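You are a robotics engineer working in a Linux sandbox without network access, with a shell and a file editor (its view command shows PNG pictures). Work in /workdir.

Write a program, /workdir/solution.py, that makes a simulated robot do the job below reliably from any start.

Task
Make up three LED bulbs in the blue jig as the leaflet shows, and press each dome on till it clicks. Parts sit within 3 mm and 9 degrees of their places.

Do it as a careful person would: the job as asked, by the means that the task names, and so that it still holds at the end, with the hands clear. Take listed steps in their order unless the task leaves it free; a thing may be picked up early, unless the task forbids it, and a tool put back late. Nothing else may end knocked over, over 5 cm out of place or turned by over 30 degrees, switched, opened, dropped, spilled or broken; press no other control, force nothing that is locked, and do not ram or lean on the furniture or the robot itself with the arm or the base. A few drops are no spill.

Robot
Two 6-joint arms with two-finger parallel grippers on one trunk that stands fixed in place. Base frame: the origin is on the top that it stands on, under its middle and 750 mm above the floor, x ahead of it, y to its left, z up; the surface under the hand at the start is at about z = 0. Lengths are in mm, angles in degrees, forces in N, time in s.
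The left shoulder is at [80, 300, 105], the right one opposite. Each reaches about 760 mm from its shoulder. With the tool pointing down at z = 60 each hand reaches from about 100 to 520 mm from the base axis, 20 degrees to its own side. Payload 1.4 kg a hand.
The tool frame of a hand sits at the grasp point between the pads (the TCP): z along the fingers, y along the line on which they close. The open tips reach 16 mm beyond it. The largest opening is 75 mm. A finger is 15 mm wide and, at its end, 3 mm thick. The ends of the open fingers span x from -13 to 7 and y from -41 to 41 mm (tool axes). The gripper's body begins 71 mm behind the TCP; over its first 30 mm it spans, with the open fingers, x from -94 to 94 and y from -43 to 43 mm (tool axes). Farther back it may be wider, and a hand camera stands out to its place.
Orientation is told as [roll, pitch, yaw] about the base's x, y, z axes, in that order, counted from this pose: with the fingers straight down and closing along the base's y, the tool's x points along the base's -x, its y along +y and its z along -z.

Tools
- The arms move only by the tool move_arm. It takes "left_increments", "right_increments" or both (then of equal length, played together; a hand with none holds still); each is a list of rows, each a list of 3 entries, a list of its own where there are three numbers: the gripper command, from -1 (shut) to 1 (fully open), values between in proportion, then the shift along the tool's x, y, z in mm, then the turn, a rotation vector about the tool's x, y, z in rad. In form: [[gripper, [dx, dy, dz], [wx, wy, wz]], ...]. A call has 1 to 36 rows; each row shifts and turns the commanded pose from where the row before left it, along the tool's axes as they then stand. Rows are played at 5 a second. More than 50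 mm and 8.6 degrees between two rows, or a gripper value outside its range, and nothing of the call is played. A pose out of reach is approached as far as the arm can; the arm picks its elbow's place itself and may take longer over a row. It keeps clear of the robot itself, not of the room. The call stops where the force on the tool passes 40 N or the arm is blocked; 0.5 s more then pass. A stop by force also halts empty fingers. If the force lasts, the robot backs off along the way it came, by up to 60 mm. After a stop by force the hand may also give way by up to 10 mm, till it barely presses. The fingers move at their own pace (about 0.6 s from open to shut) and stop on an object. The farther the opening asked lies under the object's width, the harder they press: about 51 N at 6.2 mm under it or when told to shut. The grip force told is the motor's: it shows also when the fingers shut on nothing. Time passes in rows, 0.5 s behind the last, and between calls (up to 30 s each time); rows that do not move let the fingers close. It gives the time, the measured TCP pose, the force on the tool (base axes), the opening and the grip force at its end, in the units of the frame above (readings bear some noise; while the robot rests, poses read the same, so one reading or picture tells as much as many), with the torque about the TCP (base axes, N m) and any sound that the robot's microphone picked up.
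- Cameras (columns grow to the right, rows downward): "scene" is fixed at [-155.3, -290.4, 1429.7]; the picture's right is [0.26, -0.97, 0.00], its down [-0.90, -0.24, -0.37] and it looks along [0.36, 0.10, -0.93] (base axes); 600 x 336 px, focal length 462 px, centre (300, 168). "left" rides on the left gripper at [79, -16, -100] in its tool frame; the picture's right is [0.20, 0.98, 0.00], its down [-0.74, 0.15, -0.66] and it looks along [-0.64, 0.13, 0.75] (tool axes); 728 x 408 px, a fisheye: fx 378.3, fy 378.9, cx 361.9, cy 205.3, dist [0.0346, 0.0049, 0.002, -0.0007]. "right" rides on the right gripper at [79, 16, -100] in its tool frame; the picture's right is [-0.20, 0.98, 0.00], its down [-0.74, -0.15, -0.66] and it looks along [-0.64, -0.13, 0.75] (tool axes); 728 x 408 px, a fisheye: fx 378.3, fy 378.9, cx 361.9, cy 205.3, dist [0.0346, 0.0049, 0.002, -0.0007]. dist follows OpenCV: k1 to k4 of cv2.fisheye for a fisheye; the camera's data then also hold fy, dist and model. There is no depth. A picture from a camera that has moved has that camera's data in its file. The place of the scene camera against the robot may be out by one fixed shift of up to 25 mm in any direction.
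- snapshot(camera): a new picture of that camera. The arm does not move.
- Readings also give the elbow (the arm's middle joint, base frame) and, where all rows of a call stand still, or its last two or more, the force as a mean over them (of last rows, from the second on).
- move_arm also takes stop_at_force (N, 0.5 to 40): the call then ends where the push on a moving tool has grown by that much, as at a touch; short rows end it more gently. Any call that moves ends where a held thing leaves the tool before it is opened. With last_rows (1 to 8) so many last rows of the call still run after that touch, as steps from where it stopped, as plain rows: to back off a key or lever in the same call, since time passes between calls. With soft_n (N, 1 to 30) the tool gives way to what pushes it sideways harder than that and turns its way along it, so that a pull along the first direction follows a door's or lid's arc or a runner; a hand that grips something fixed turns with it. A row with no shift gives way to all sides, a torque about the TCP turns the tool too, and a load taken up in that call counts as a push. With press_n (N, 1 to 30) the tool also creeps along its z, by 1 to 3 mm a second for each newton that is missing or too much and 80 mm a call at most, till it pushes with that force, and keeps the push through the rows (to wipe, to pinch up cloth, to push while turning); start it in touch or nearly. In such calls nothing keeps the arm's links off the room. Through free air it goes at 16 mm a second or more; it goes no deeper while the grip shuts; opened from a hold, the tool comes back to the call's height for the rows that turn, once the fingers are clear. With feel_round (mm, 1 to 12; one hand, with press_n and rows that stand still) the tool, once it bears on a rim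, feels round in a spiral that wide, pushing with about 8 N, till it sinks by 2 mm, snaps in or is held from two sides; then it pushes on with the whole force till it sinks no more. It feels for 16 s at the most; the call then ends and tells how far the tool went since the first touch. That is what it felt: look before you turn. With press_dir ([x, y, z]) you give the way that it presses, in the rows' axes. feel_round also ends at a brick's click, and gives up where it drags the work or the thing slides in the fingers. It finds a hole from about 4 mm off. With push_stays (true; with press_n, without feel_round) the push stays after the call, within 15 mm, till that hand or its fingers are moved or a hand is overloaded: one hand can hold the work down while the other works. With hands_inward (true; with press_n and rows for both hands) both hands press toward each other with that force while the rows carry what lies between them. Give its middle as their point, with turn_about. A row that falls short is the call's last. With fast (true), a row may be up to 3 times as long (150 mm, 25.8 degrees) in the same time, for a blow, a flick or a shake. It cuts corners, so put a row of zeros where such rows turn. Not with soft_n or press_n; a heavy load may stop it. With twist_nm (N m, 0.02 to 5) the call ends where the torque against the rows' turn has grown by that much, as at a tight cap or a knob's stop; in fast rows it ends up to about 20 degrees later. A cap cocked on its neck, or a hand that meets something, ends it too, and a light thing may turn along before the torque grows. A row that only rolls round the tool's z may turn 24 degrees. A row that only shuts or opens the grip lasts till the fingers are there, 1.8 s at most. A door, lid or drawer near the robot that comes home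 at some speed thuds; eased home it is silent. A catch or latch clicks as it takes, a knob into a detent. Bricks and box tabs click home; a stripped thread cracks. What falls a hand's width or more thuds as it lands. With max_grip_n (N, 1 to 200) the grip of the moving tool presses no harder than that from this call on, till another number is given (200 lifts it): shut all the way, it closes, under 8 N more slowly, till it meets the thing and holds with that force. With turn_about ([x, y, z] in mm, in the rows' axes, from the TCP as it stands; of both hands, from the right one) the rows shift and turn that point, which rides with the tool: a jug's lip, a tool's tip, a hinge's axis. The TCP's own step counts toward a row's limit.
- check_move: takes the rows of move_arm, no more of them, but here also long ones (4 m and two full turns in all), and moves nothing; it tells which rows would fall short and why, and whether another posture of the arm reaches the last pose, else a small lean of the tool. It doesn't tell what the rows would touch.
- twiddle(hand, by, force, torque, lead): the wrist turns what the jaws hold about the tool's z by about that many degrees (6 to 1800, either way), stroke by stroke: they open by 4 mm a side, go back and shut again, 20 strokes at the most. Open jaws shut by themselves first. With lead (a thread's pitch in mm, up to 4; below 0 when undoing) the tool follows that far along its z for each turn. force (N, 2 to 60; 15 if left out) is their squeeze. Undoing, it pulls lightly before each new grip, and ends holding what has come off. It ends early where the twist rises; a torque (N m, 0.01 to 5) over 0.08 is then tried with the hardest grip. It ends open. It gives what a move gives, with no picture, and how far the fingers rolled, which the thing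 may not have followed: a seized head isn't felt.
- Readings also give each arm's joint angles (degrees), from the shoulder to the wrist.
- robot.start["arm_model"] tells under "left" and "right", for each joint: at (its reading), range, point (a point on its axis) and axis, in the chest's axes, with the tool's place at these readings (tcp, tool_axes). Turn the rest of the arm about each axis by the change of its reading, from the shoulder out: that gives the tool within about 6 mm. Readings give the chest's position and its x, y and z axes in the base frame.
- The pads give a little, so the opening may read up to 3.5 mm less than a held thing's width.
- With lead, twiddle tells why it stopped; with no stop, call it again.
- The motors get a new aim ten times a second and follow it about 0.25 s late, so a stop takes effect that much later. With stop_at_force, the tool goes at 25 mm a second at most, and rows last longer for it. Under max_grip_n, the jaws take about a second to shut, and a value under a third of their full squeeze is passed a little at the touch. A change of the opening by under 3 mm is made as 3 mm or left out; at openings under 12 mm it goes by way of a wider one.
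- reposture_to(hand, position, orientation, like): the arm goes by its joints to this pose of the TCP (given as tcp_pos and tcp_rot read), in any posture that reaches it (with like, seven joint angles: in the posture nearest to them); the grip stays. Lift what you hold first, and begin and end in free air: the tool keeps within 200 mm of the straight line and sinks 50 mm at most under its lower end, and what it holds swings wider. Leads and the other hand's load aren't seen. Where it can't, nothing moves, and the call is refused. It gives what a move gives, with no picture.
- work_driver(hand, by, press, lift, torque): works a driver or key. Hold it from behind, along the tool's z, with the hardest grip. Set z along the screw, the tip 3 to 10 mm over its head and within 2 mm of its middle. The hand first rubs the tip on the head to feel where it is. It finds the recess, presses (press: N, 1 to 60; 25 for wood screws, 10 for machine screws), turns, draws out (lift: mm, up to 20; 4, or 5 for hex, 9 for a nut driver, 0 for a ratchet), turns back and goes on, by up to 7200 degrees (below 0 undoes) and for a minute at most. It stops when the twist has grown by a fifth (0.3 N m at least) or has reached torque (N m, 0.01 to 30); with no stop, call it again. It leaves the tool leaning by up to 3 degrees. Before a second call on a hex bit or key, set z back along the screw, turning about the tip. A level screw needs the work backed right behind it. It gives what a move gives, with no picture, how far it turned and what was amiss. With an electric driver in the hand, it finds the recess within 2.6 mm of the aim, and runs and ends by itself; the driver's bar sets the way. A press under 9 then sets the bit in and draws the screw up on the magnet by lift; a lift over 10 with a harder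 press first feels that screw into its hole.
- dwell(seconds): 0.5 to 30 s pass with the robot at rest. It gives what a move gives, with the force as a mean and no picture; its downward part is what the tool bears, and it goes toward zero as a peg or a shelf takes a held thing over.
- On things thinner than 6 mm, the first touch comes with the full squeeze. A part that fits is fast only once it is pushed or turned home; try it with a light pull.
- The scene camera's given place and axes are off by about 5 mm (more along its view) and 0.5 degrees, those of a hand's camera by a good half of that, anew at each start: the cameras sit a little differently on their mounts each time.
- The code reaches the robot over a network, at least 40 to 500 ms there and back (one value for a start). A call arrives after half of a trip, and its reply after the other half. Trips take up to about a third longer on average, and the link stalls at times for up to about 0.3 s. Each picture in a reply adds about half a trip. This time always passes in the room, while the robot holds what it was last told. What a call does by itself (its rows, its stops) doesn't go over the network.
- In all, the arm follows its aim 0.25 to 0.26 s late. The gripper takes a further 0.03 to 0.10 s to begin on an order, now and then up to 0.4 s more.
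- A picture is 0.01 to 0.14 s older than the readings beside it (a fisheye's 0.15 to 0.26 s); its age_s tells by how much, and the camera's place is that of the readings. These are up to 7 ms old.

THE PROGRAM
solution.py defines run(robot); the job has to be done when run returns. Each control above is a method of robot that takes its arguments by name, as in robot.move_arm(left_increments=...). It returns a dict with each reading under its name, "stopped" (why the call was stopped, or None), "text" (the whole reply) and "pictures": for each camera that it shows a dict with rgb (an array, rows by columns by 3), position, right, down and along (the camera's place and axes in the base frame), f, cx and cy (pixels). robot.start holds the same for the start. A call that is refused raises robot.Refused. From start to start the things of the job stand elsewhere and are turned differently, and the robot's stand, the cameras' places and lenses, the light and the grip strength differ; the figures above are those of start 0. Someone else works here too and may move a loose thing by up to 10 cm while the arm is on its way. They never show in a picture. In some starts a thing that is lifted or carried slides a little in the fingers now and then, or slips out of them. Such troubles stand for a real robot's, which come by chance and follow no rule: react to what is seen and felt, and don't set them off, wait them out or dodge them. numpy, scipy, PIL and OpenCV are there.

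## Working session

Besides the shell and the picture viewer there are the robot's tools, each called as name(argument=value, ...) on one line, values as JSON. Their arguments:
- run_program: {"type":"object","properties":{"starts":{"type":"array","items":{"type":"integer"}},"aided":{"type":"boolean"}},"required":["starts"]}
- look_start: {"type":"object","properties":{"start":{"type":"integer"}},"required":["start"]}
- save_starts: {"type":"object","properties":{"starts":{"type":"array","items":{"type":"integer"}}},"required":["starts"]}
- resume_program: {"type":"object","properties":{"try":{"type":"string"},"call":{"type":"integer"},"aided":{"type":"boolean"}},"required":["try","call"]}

Start 0 reads:
time: 0.0
left_tcp_pos: [395.4, 295.4, 107.7]
left_tcp_rot: [-0.4, 1.2, 0.1]
left_contact_force: [0.1, 0.3, 0.0]
left_torque: [-0.01, 0.0, -0.02]
left_finger_gap: 75.1
left_finger_force: 0.0
left_joint angles: [0.5, 25.2, 0.0, 77.9, 78.1, 89.6, 0.6]
left_elbow: [192.1, 299.1, 343.9]
right_tcp_pos: [398.3, -294.5, 123.5]
right_tcp_rot: [0.6, 0.6, 0.2]
right_contact_force: [0.5, -0.2, -1.3]
right_torque: [0.02, -0.05, -0.03]
right_finger_gap: 75.1
right_finger_force: 0.0
right_joint angles: [0.6, 25.4, 0.0, 73.8, 81.4, 89.4, 0.3]
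right_elbow: [193.0, -299.1, 343.2]
chest position: [-0.1, 0.1, 104.9]
chest axes: [[1.0, 0.0, 0.0], [0.0, 1.0, 0.0], [0.0, 0.0, 1.0]]
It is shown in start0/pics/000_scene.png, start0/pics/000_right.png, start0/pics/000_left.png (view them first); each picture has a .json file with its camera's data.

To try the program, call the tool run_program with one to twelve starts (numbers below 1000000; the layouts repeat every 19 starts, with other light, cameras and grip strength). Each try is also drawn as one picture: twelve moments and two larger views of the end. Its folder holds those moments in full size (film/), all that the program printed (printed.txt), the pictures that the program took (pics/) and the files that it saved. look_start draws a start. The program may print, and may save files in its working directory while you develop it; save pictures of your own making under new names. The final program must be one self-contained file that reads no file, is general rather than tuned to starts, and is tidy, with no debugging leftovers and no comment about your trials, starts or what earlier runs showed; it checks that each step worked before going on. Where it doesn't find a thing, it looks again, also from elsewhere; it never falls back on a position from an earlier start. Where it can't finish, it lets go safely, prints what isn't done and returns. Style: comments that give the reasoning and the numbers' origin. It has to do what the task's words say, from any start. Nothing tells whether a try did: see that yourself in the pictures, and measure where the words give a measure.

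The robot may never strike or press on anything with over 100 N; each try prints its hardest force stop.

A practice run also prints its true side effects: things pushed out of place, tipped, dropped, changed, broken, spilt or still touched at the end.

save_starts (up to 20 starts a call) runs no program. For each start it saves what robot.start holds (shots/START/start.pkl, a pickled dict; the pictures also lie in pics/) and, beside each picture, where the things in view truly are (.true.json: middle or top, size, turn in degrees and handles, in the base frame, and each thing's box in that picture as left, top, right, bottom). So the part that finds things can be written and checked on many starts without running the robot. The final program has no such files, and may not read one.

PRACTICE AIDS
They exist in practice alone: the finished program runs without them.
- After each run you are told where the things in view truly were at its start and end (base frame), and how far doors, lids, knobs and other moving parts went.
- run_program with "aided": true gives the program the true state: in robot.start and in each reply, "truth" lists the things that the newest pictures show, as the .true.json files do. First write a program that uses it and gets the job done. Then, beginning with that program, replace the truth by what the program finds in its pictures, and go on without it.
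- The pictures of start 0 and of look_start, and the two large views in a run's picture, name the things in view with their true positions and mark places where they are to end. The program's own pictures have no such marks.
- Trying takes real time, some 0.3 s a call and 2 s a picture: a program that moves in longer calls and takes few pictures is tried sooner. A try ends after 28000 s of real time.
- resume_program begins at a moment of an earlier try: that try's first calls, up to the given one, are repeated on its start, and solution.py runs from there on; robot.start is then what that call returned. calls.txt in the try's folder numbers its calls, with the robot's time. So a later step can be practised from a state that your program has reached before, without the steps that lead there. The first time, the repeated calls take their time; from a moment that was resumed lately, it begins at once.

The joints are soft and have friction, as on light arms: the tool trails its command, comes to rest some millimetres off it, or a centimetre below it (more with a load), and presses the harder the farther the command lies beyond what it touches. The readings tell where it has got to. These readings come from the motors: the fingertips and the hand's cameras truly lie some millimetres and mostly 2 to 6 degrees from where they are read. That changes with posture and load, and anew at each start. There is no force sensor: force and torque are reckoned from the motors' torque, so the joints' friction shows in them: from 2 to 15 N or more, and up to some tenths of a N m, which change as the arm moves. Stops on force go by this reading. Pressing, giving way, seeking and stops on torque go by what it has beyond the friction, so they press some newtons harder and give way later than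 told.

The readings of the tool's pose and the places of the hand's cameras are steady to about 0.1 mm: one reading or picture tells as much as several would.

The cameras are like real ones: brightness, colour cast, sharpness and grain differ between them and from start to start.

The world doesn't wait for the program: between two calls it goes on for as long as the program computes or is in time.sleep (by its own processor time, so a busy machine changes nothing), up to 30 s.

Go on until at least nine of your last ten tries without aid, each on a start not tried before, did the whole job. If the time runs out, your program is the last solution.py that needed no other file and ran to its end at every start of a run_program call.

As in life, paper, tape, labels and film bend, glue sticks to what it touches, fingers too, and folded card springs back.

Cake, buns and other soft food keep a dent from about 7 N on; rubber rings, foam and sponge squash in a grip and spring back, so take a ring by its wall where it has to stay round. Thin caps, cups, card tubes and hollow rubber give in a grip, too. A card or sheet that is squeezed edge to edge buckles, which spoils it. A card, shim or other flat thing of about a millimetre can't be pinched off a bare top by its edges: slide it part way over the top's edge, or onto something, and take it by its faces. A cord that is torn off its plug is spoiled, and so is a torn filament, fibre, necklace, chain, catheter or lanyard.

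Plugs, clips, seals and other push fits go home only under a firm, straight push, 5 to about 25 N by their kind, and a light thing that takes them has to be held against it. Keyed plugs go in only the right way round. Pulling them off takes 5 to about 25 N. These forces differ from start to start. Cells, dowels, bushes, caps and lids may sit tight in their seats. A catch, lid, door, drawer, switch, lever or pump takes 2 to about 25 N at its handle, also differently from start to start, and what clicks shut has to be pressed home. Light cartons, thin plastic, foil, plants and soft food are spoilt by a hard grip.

```bash
cd /workdir; ls -laR . | head -50; cat start0/pics/*.json; nproc; free -g; python3 -c "import cv2, numpy, scipy; print(cv2.__version__, numpy.__version__, scipy.__version__)"
```

```text
.:
total 16
drwxr-xr-x  4 agent agent 4096 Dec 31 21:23 .
drwxr-xr-x 22 root  root  4096 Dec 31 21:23 ..
drwxr-xr-x  2 agent agent 4096 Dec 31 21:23 pics
drwxr-xr-x  3 agent agent 4096 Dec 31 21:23 start0

./pics:
total 8
drwxr-xr-x 2 agent agent 4096 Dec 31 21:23 .
drwxr-xr-x 4 agent agent 4096 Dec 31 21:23 ..

./start0:
total 12
drwxr-xr-x 3 agent agent 4096 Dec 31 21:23 .
drwxr-xr-x 4 agent agent 4096 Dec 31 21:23 ..
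drwxr-xr-x 2 agent agent 4096 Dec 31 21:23 pics

./start0/pics:
total 1116
drwxr-xr-x 2 agent agent   4096 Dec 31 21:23 .
drwxr-xr-x 3 agent agent   4096 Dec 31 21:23 ..
-rw-r--r-- 1 agent agent    270 Jan  1  1970 000_left.json
-rw-r--r-- 1 agent agent 365558 Jan  1  1970 000_left.png
-rw-r--r-- 1 agent agent    270 Jan  1  1970 000_right.json
-rw-r--r-- 1 agent agent 406834 Jan  1  1970 000_right.png
-rw-r--r-- 1 agent agent    197 Jan  1  1970 000_scene.json
-rw-r--r-- 1 agent agent 340455 Jan  1  1970 000_scene.png
{"position": [319.5, 280.0, 209.5], "right": [-0.206, 0.9786, -0.0014], "down": [0.7518, 0.1592, 0.6399], "along": [0.6264, 0.1308, -0.7684], "f": 378.3, "cx": 361.9, "cy": 205.3, "fy": 378.9, "dist": [0.0346, 0.0049, 0.002, -0.0007], "model": "fisheye", "age_s": 0.231}{"position": [320.4, -280.4, 224.5], "right": [0.1983, 0.9801, 0.0095], "down": [0.7466, -0.1573, 0.6465], "along": [0.635, -0.1211, -0.763], "f": 378.3, "cx": 361.9, "cy": 205.3, "fy": 378.9, "dist": [0.0346, 0.0049, 0.002, -0.0007], "model": "fisheye", "age_s": 0.195}{"position": [-155.3, -290.4, 1429.7], "right": [0.2594, -0.9658, 0.0], "down": [-0.8974, -0.241, -0.3696], "along": [0.3569, 0.0958, -0.9292], "f": 461.6, "cx": 300.0, "cy": 168.0, "age_s": 0.111}2
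               total        used        free      shared  buff/cache   available
Mem:               3           0           3           0           0           3
Swap:              0           0           0
4.12.0 2.3.5 1.16.1
```

View /workdir/start0/pics/000_scene.png

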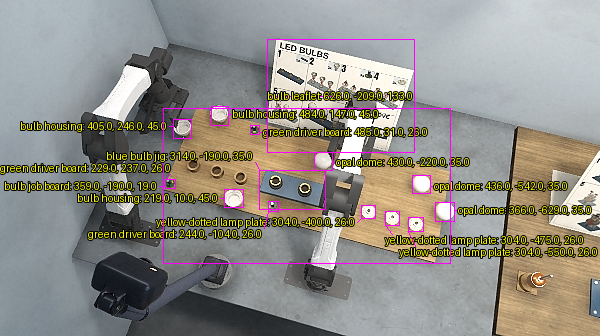

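View /workdir/start0/pics/000_right.png

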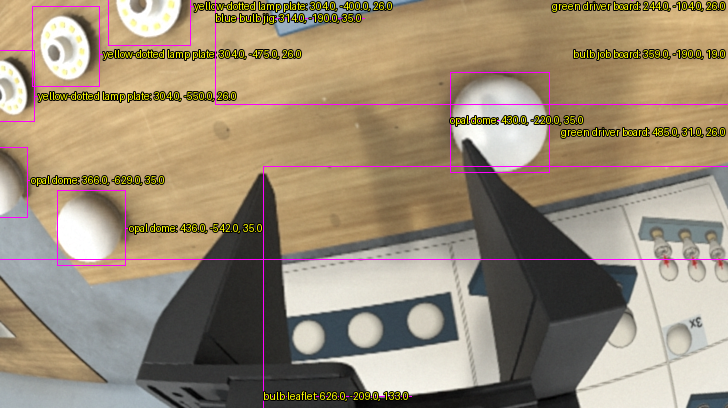

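View /workdir/start0/pics/000_left.png

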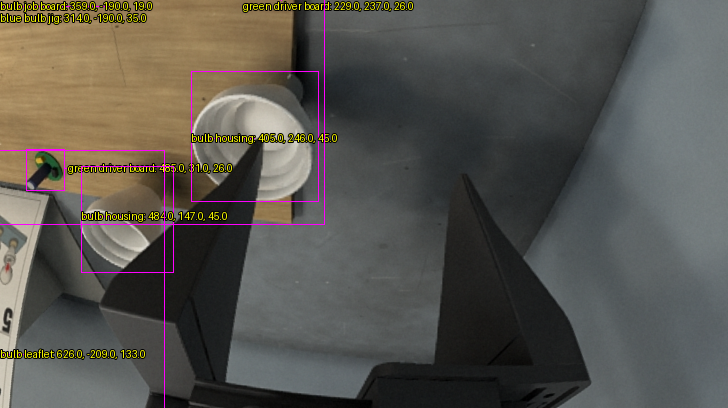

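save_starts(starts=[0,1,2,3,4,5,6,7,8,9,10,11,12,13,14,15,16,17,18])

```text
shots/0: start.pkl, pics/000_scene.true.json, pics/000_right.true.json, pics/000_left.true.json
shots/1: start.pkl, pics/000_scene.true.json, pics/000_right.true.json, pics/000_left.true.json
shots/2: start.pkl, pics/000_scene.true.json, pics/000_right.true.json, pics/000_left.true.json
shots/3: start.pkl, pics/000_scene.true.json, pics/000_right.true.json, pics/000_left.true.json
shots/4: start.pkl, pics/000_scene.true.json, pics/000_right.true.json, pics/000_left.true.json
shots/5: start.pkl, pics/000_scene.true.json, pics/000_right.true.json, pics/000_left.true.json
shots/6: start.pkl, pics/000_scene.true.json, pics/000_right.true.json, pics/000_left.true.json
shots/7: start.pkl, pics/000_scene.true.json, pics/000_right.true.json, pics/000_left.true.json
shots/8: start.pkl, pics/000_scene.true.json, pics/000_right.true.json, pics/000_left.true.json
shots/9: start.pkl, pics/000_scene.true.json, pics/000_right.true.json, pics/000_left.true.json
shots/10: start.pkl, pics/000_scene.true.json, pics/000_right.true.json, pics/000_left.true.json
shots/11: start.pkl, pics/000_scene.true.json, pics/000_right.true.json, pics/000_left.true.json
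shots/12: start.pkl, pics/000_scene.true.json, pics/000_right.true.json, pics/000_left.true.json
shots/13: start.pkl, pics/000_scene.true.json, pics/000_right.true.json, pics/000_left.true.json
shots/14: start.pkl, pics/000_scene.true.json, pics/000_right.true.json, pics/000_left.true.json
shots/15: start.pkl, pics/000_scene.true.json, pics/000_right.true.json, pics/000_left.true.json
shots/16: start.pkl, pics/000_scene.true.json, pics/000_right.true.json, pics/000_left.true.json
shots/17: start.pkl, pics/000_scene.true.json, pics/000_right.true.json, pics/000_left.true.json
shots/18: start.pkl, pics/000_scene.true.json, pics/000_right.true.json, pics/000_left.true.json
```

look_start(start=1)

```text
time: 0.0
left_tcp_pos: [397.4, 295.1, 113.4]
left_tcp_rot: [-0.5, 0.7, 0.2]
left_contact_force: [-0.1, -0.7, -1.2]
left_torque: [-0.01, -0.03, -0.02]
left_finger_gap: 75.0
left_finger_force: 0.0
left_joint angles: [0.5, 25.2, 0.0, 76.4, 79.1, 89.5, 0.7]
left_elbow: [191.9, 299.0, 344.0]
right_tcp_pos: [397.3, -294.6, 119.7]
right_tcp_rot: [0.7, 1.7, -0.2]
right_contact_force: [-0.4, 1.1, -0.5]
right_torque: [0.0, -0.03, 0.01]
right_finger_gap: 75.0
right_finger_force: 0.0
right_joint angles: [0.5, 26.2, 0.0, 73.7, 81.8, 89.3, 0.7]
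right_elbow: [197.0, -299.0, 342.0]
chest position: [-0.1, -0.0, 104.9]
chest axes: [[1.0, 0.0, 0.0], [0.0, 1.0, 0.0], [0.0, 0.0, 1.0]]
pictures: runs/002_start1/pics/000_scene.png, runs/002_start1/pics/000_right.png, runs/002_start1/pics/000_left.png
```

```bash
cd /workdir; ls -R shots/0; python3 -c "
import json
d=json.load(open('shots/0/pics/000_scene.true.json'))
print(type(d))
for t in (d if isinstance(d,list) else d.items()): print(t)
import pickle
s=pickle.load(open('shots/0/start.pkl','rb'))
for k,v in s.items():
    if k!='pictures': print(k,':',v)
    else:
        for c,p in v.items(): print(c,{a:(b if a!='rgb' else b.shape) for a,b in p.items()})
"
```

```text
shots/0:
pics
start.pkl

shots/0/pics:
000_left.json
000_left.png
000_left.true.json
000_right.json
000_right.png
000_right.true.json
000_scene.json
000_scene.png
000_scene.true.json
<class 'dict'>
('time_s', 0.0)
('things', [{'name': 'bulb housing', 'centre': [219.0, 10.0, 45.0], 'size': [56.0, 56.0, 66.0], 'yaw': -36.0, 'tilt': 0, 'foot_top_z': [12.0, 78.0], 'box': [224, 189, 243, 207]}, {'name': 'green driver board', 'centre': [485.0, 31.0, 26.0], 'size': [31.0, 31.0, 27.0], 'yaw': -47.0, 'tilt': 0, 'foot_top_z': [12.0, 39.0], 'box': [250, 125, 259, 134]}, {'name': 'yellow-dotted lamp plate', 'centre': [304.0, -400.0, 26.0], 'size': [44.0, 42.0, 12.0], 'yaw': -90.0, 'tilt': 0, 'foot_top_z': [20.0, 32.0], 'box': [361, 205, 375, 218]}, {'name': 'bulb housing', 'centre': [484.0, 147.0, 45.0], 'size': [56.0, 56.0, 66.0], 'yaw': 123.0, 'tilt': 0, 'foot_top_z': [12.0, 78.0], 'box': [211, 106, 228, 125]}, {'name': 'green driver board', 'centre': [244.0, -104.0, 26.0], 'size': [31.0, 31.0, 27.0], 'yaw': -107.0, 'tilt': 0, 'foot_top_z': [12.0, 39.0], 'box': [268, 201, 278, 211]}, {'name': 'yellow-dotted lamp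 plate', 'centre': [304.0, -475.0, 26.0], 'size': [44.0, 42.0, 12.0], 'yaw': -90.0, 'tilt': 0, 'foot_top_z': [20.0, 32.0], 'box': [385, 211, 399, 225]}, {'name': 'bulb housing', 'centre': [405.0, 246.0, 45.0], 'size': [56.0, 56.0, 66.0], 'yaw': 159.0, 'tilt': 0, 'foot_top_z': [12.0, 78.0], 'box': [173, 119, 191, 138]}, {'name': 'green driver board', 'centre': [229.0, 237.0, 26.0], 'size': [31.0, 31.0, 27.0], 'yaw': 66.0, 'tilt': 0, 'foot_top_z': [12.0, 39.0], 'box': [165, 179, 175, 188]}, {'name': 'yellow-dotted lamp plate', 'centre': [304.0, -550.0, 26.0], 'size': [44.0, 42.0, 12.0], 'yaw': -90.0, 'tilt': 0, 'foot_top_z': [20.0, 32.0], 'box': [408, 217, 423, 231]}, {'name': 'opal dome', 'centre': [430.0, -220.0, 35.0], 'size': [57.0, 57.0, 45.0], 'yaw': -148.0, 'tilt': 0, 'foot_top_z': [12.0, 57.0], 'box': [314, 152, 332, 170]}, {'name': 'opal dome', 'centre': [436.0, -542.0, 35.0], 'size': [57.0, 57.0, 45.0], 'yaw': 166.0, 'tilt': 0, 'foot_top_z': [12.0, 57.0], 'box': [412, 175, 430, 193]}, {'name': 'opal dome', 'centre': [366.0, -629.0, 35.0], 'size': [57.0, 57.0, 45.0], 'yaw': 64.0, 'tilt': 0, 'foot_top_z': [12.0, 57.0], 'box': [435, 202, 454, 221]}, {'name': 'bulb job board', 'centre': [359.0, -190.0, 19.0], 'size': [880.0, 310.0, 37.0], 'yaw': -90.0, 'tilt': 0, 'foot_top_z': [0.0, 37.0], 'box': [163, 108, 450, 263]}, {'name': 'blue bulb jig', 'centre': [314.0, -190.0, 35.0], 'size': [280.0, 75.0, 46.0], 'yaw': -90.0, 'tilt': 0, 'foot_top_z': [12.0, 58.0], 'box': [259, 170, 325, 209]}, {'name': 'bulb leaflet', 'centre': [626.0, -209.0, 133.0], 'size': [420.0, 193.0, 265.0], 'yaw': -90.0, 'tilt': 0, 'foot_top_z': [0.0, 265.0], 'box': [267, 39, 414, 152]}])
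stopped : None
text : time: 0.0
left_tcp_pos: [395.4, 295.4, 107.7]
left_tcp_rot: [-0.4, 1.2, 0.1]
left_contact_force: [0.1, 0.3, 0.0]
left_torque: [-0.01, 0.0, -0.02]
left_finger_gap: 75.1
left_finger_force: 0.0
left_joint angles: [0.5, 25.2, 0.0, 77.9, 78.1, 89.6, 0.6]
left_elbow: [192.1, 299.1, 343.9]
right_tcp_pos: [398.3, -294.5, 123.5]
right_tcp_rot: [0.6, 0.6, 0.2]
right_contact_force: [0.5, -0.2, -1.3]
right_torque: [0.02, -0.05, -0.03]
right_finger_gap: 75.1
right_finger_force: 0.0
right_joint angles: [0.6, 25.4, 0.0, 73.8, 81.4, 89.4, 0.3]
right_elbow: [193.0, -299.1, 343.2]
chest position: [-0.1, 0.1, 104.9]
chest axes: [[1.0, 0.0, 0.0], [0.0, 1.0, 0.0], [0.0, 0.0, 1.0]]
time : 0.0
left_tcp_pos : [395.4, 295.4, 107.7]
left_tcp_rot : [-0.4, 1.2, 0.1]
left_contact_force : [0.1, 0.3, 0.0]
left_torque : [-0.01, 0.0, -0.02]
left_finger_gap : 75.1
left_finger_force : 0.0
left_joint angles : [0.5, 25.2, 0.0, 77.9, 78.1, 89.6, 0.6]
left_elbow : [192.1, 299.1, 343.9]
right_tcp_pos : [398.3, -294.5, 123.5]
right_tcp_rot : [0.6, 0.6, 0.2]
right_contact_force : [0.5, -0.2, -1.3]
right_torque : [0.02, -0.05, -0.03]
right_finger_gap : 75.1
right_finger_force : 0.0
right_joint angles : [0.6, 25.4, 0.0, 73.8, 81.4, 89.4, 0.3]
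right_elbow : [193.0, -299.1, 343.2]
chest position : [-0.1, 0.1, 104.9]
chest axes : [[1.0, 0.0, 0.0], [0.0, 1.0, 0.0], [0.0, 0.0, 1.0]]
scene {'position': array([-155.3, -290.4, 1429.7]), 'right': array([ 0.2594, -0.9658,  0.    ]), 'down': array([-0.8974, -0.241 , -0.3696]), 'along': array([ 0.3569,  0.0958, -0.9292]), 'f': 461.6, 'cx': 300.0, 'cy': 168.0, 'age_s': 0.111, 'rgb': (336, 600, 3)}
right {'position': array([ 320.4, -280.4,  224.5]), 'right': array([0.1983, 0.9801, 0.0095]), 'down': array([ 0.7466, -0.1573,  0.6465]), 'along': array([ 0.635 , -0.1211, -0.763 ]), 'f': 378.3, 'cx': 361.9, 'cy': 205.3, 'fy': 378.9, 'dist': array([ 0.0346,  0.0049,  0.002 , -0.0007]), 'model': 'fisheye', 'age_s': 0.195, 'rgb': (408, 728, 3)}
left {'position': array([319.5, 280. , 209.5]), 'right': array([-0.206 ,  0.9786, -0.0014]), 'down': array([0.7518, 0.1592, 0.6399]), 'along': array([ 0.6264,  0.1308, -0.7684]), 'f': 378.3, 'cx': 361.9, 'cy': 205.3, 'fy': 378.9, 'dist': array([ 0.0346,  0.0049,  0.002 , -0.0007]), 'model': 'fisheye', 'age_s': 0.231, 'rgb': (408, 728, 3)}
arm_model : {'left': {'at': [0.52, 25.17, 0.0, 77.89, 78.13, 89.58, 0.62], 'range': [[-148.0, 173.0], [-88.0, 118.0], [0.0, 0.0], [2.0, 175.0], [-88.0, 88.0], [2.0, 178.0], [-118.0, 118.0]], 'point': [[60.0, 300.0, -40.9], [80.0, 299.8, 0.0], [80.0, 299.8, 0.0], [192.3, 298.8, 239.0], [444.5, 296.5, 242.1], [482.4, 296.2, 167.3], [442.2, 296.3, 132.8]], 'axis': [[0.0, 0.0, -1.0], [0.009, 1.0, 0.0], [0.0, 0.0, 0.0], [0.009, 1.0, 0.0], [0.009, 1.0, 0.0], [0.9997, -0.009, -0.0207], [0.0207, 0.0072, 0.9998]], 'slides': [False, False, False, False, False, False, False], 'tcp': [395.5, 295.3, 2.7], 'tool_axes': [[-0.9998, -0.0018, 0.0207], [-0.0019, 1.0, -0.0071], [-0.0207, -0.0072, -0.9998]]}, 'right': {'at': [0.56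, 25.42, 0.0, 73.8, 81.39, 89.37, 0.34], 'range': [[-148.0, 173.0], [-88.0, 118.0], [0.0, 0.0], [2.0, 175.0], [-88.0, 88.0], [2.0, 178.0], [-118.0, 118.0]], 'point': [[60.0, -300.0, -40.9], [80.0, -299.8, 0.0], [80.0, -299.8, 0.0], [193.3, -298.7, 238.5], [444.8, -296.2, 258.4], [483.5, -295.9, 184.0], [443.6, -295.9, 149.1]], 'axis': [[0.0, 0.0, 1.0], [-0.0097, 1.0, 0.0], [0.0, 0.0, 0.0], [-0.0097, 1.0, 0.0], [-0.0097, 1.0, 0.0], [-0.9999, -0.0097, 0.0108], [-0.0109, 0.0109, -0.9999]], 'slides': [False, False, False, False, False, False, False], 'tcp': [398.2, -294.6, 18.6], 'tool_axes': [[-0.9999, -0.0039, 0.0108], [-0.0038, 0.9999, 0.0109], [-0.0109, 0.0109, -0.9999]]}}
```

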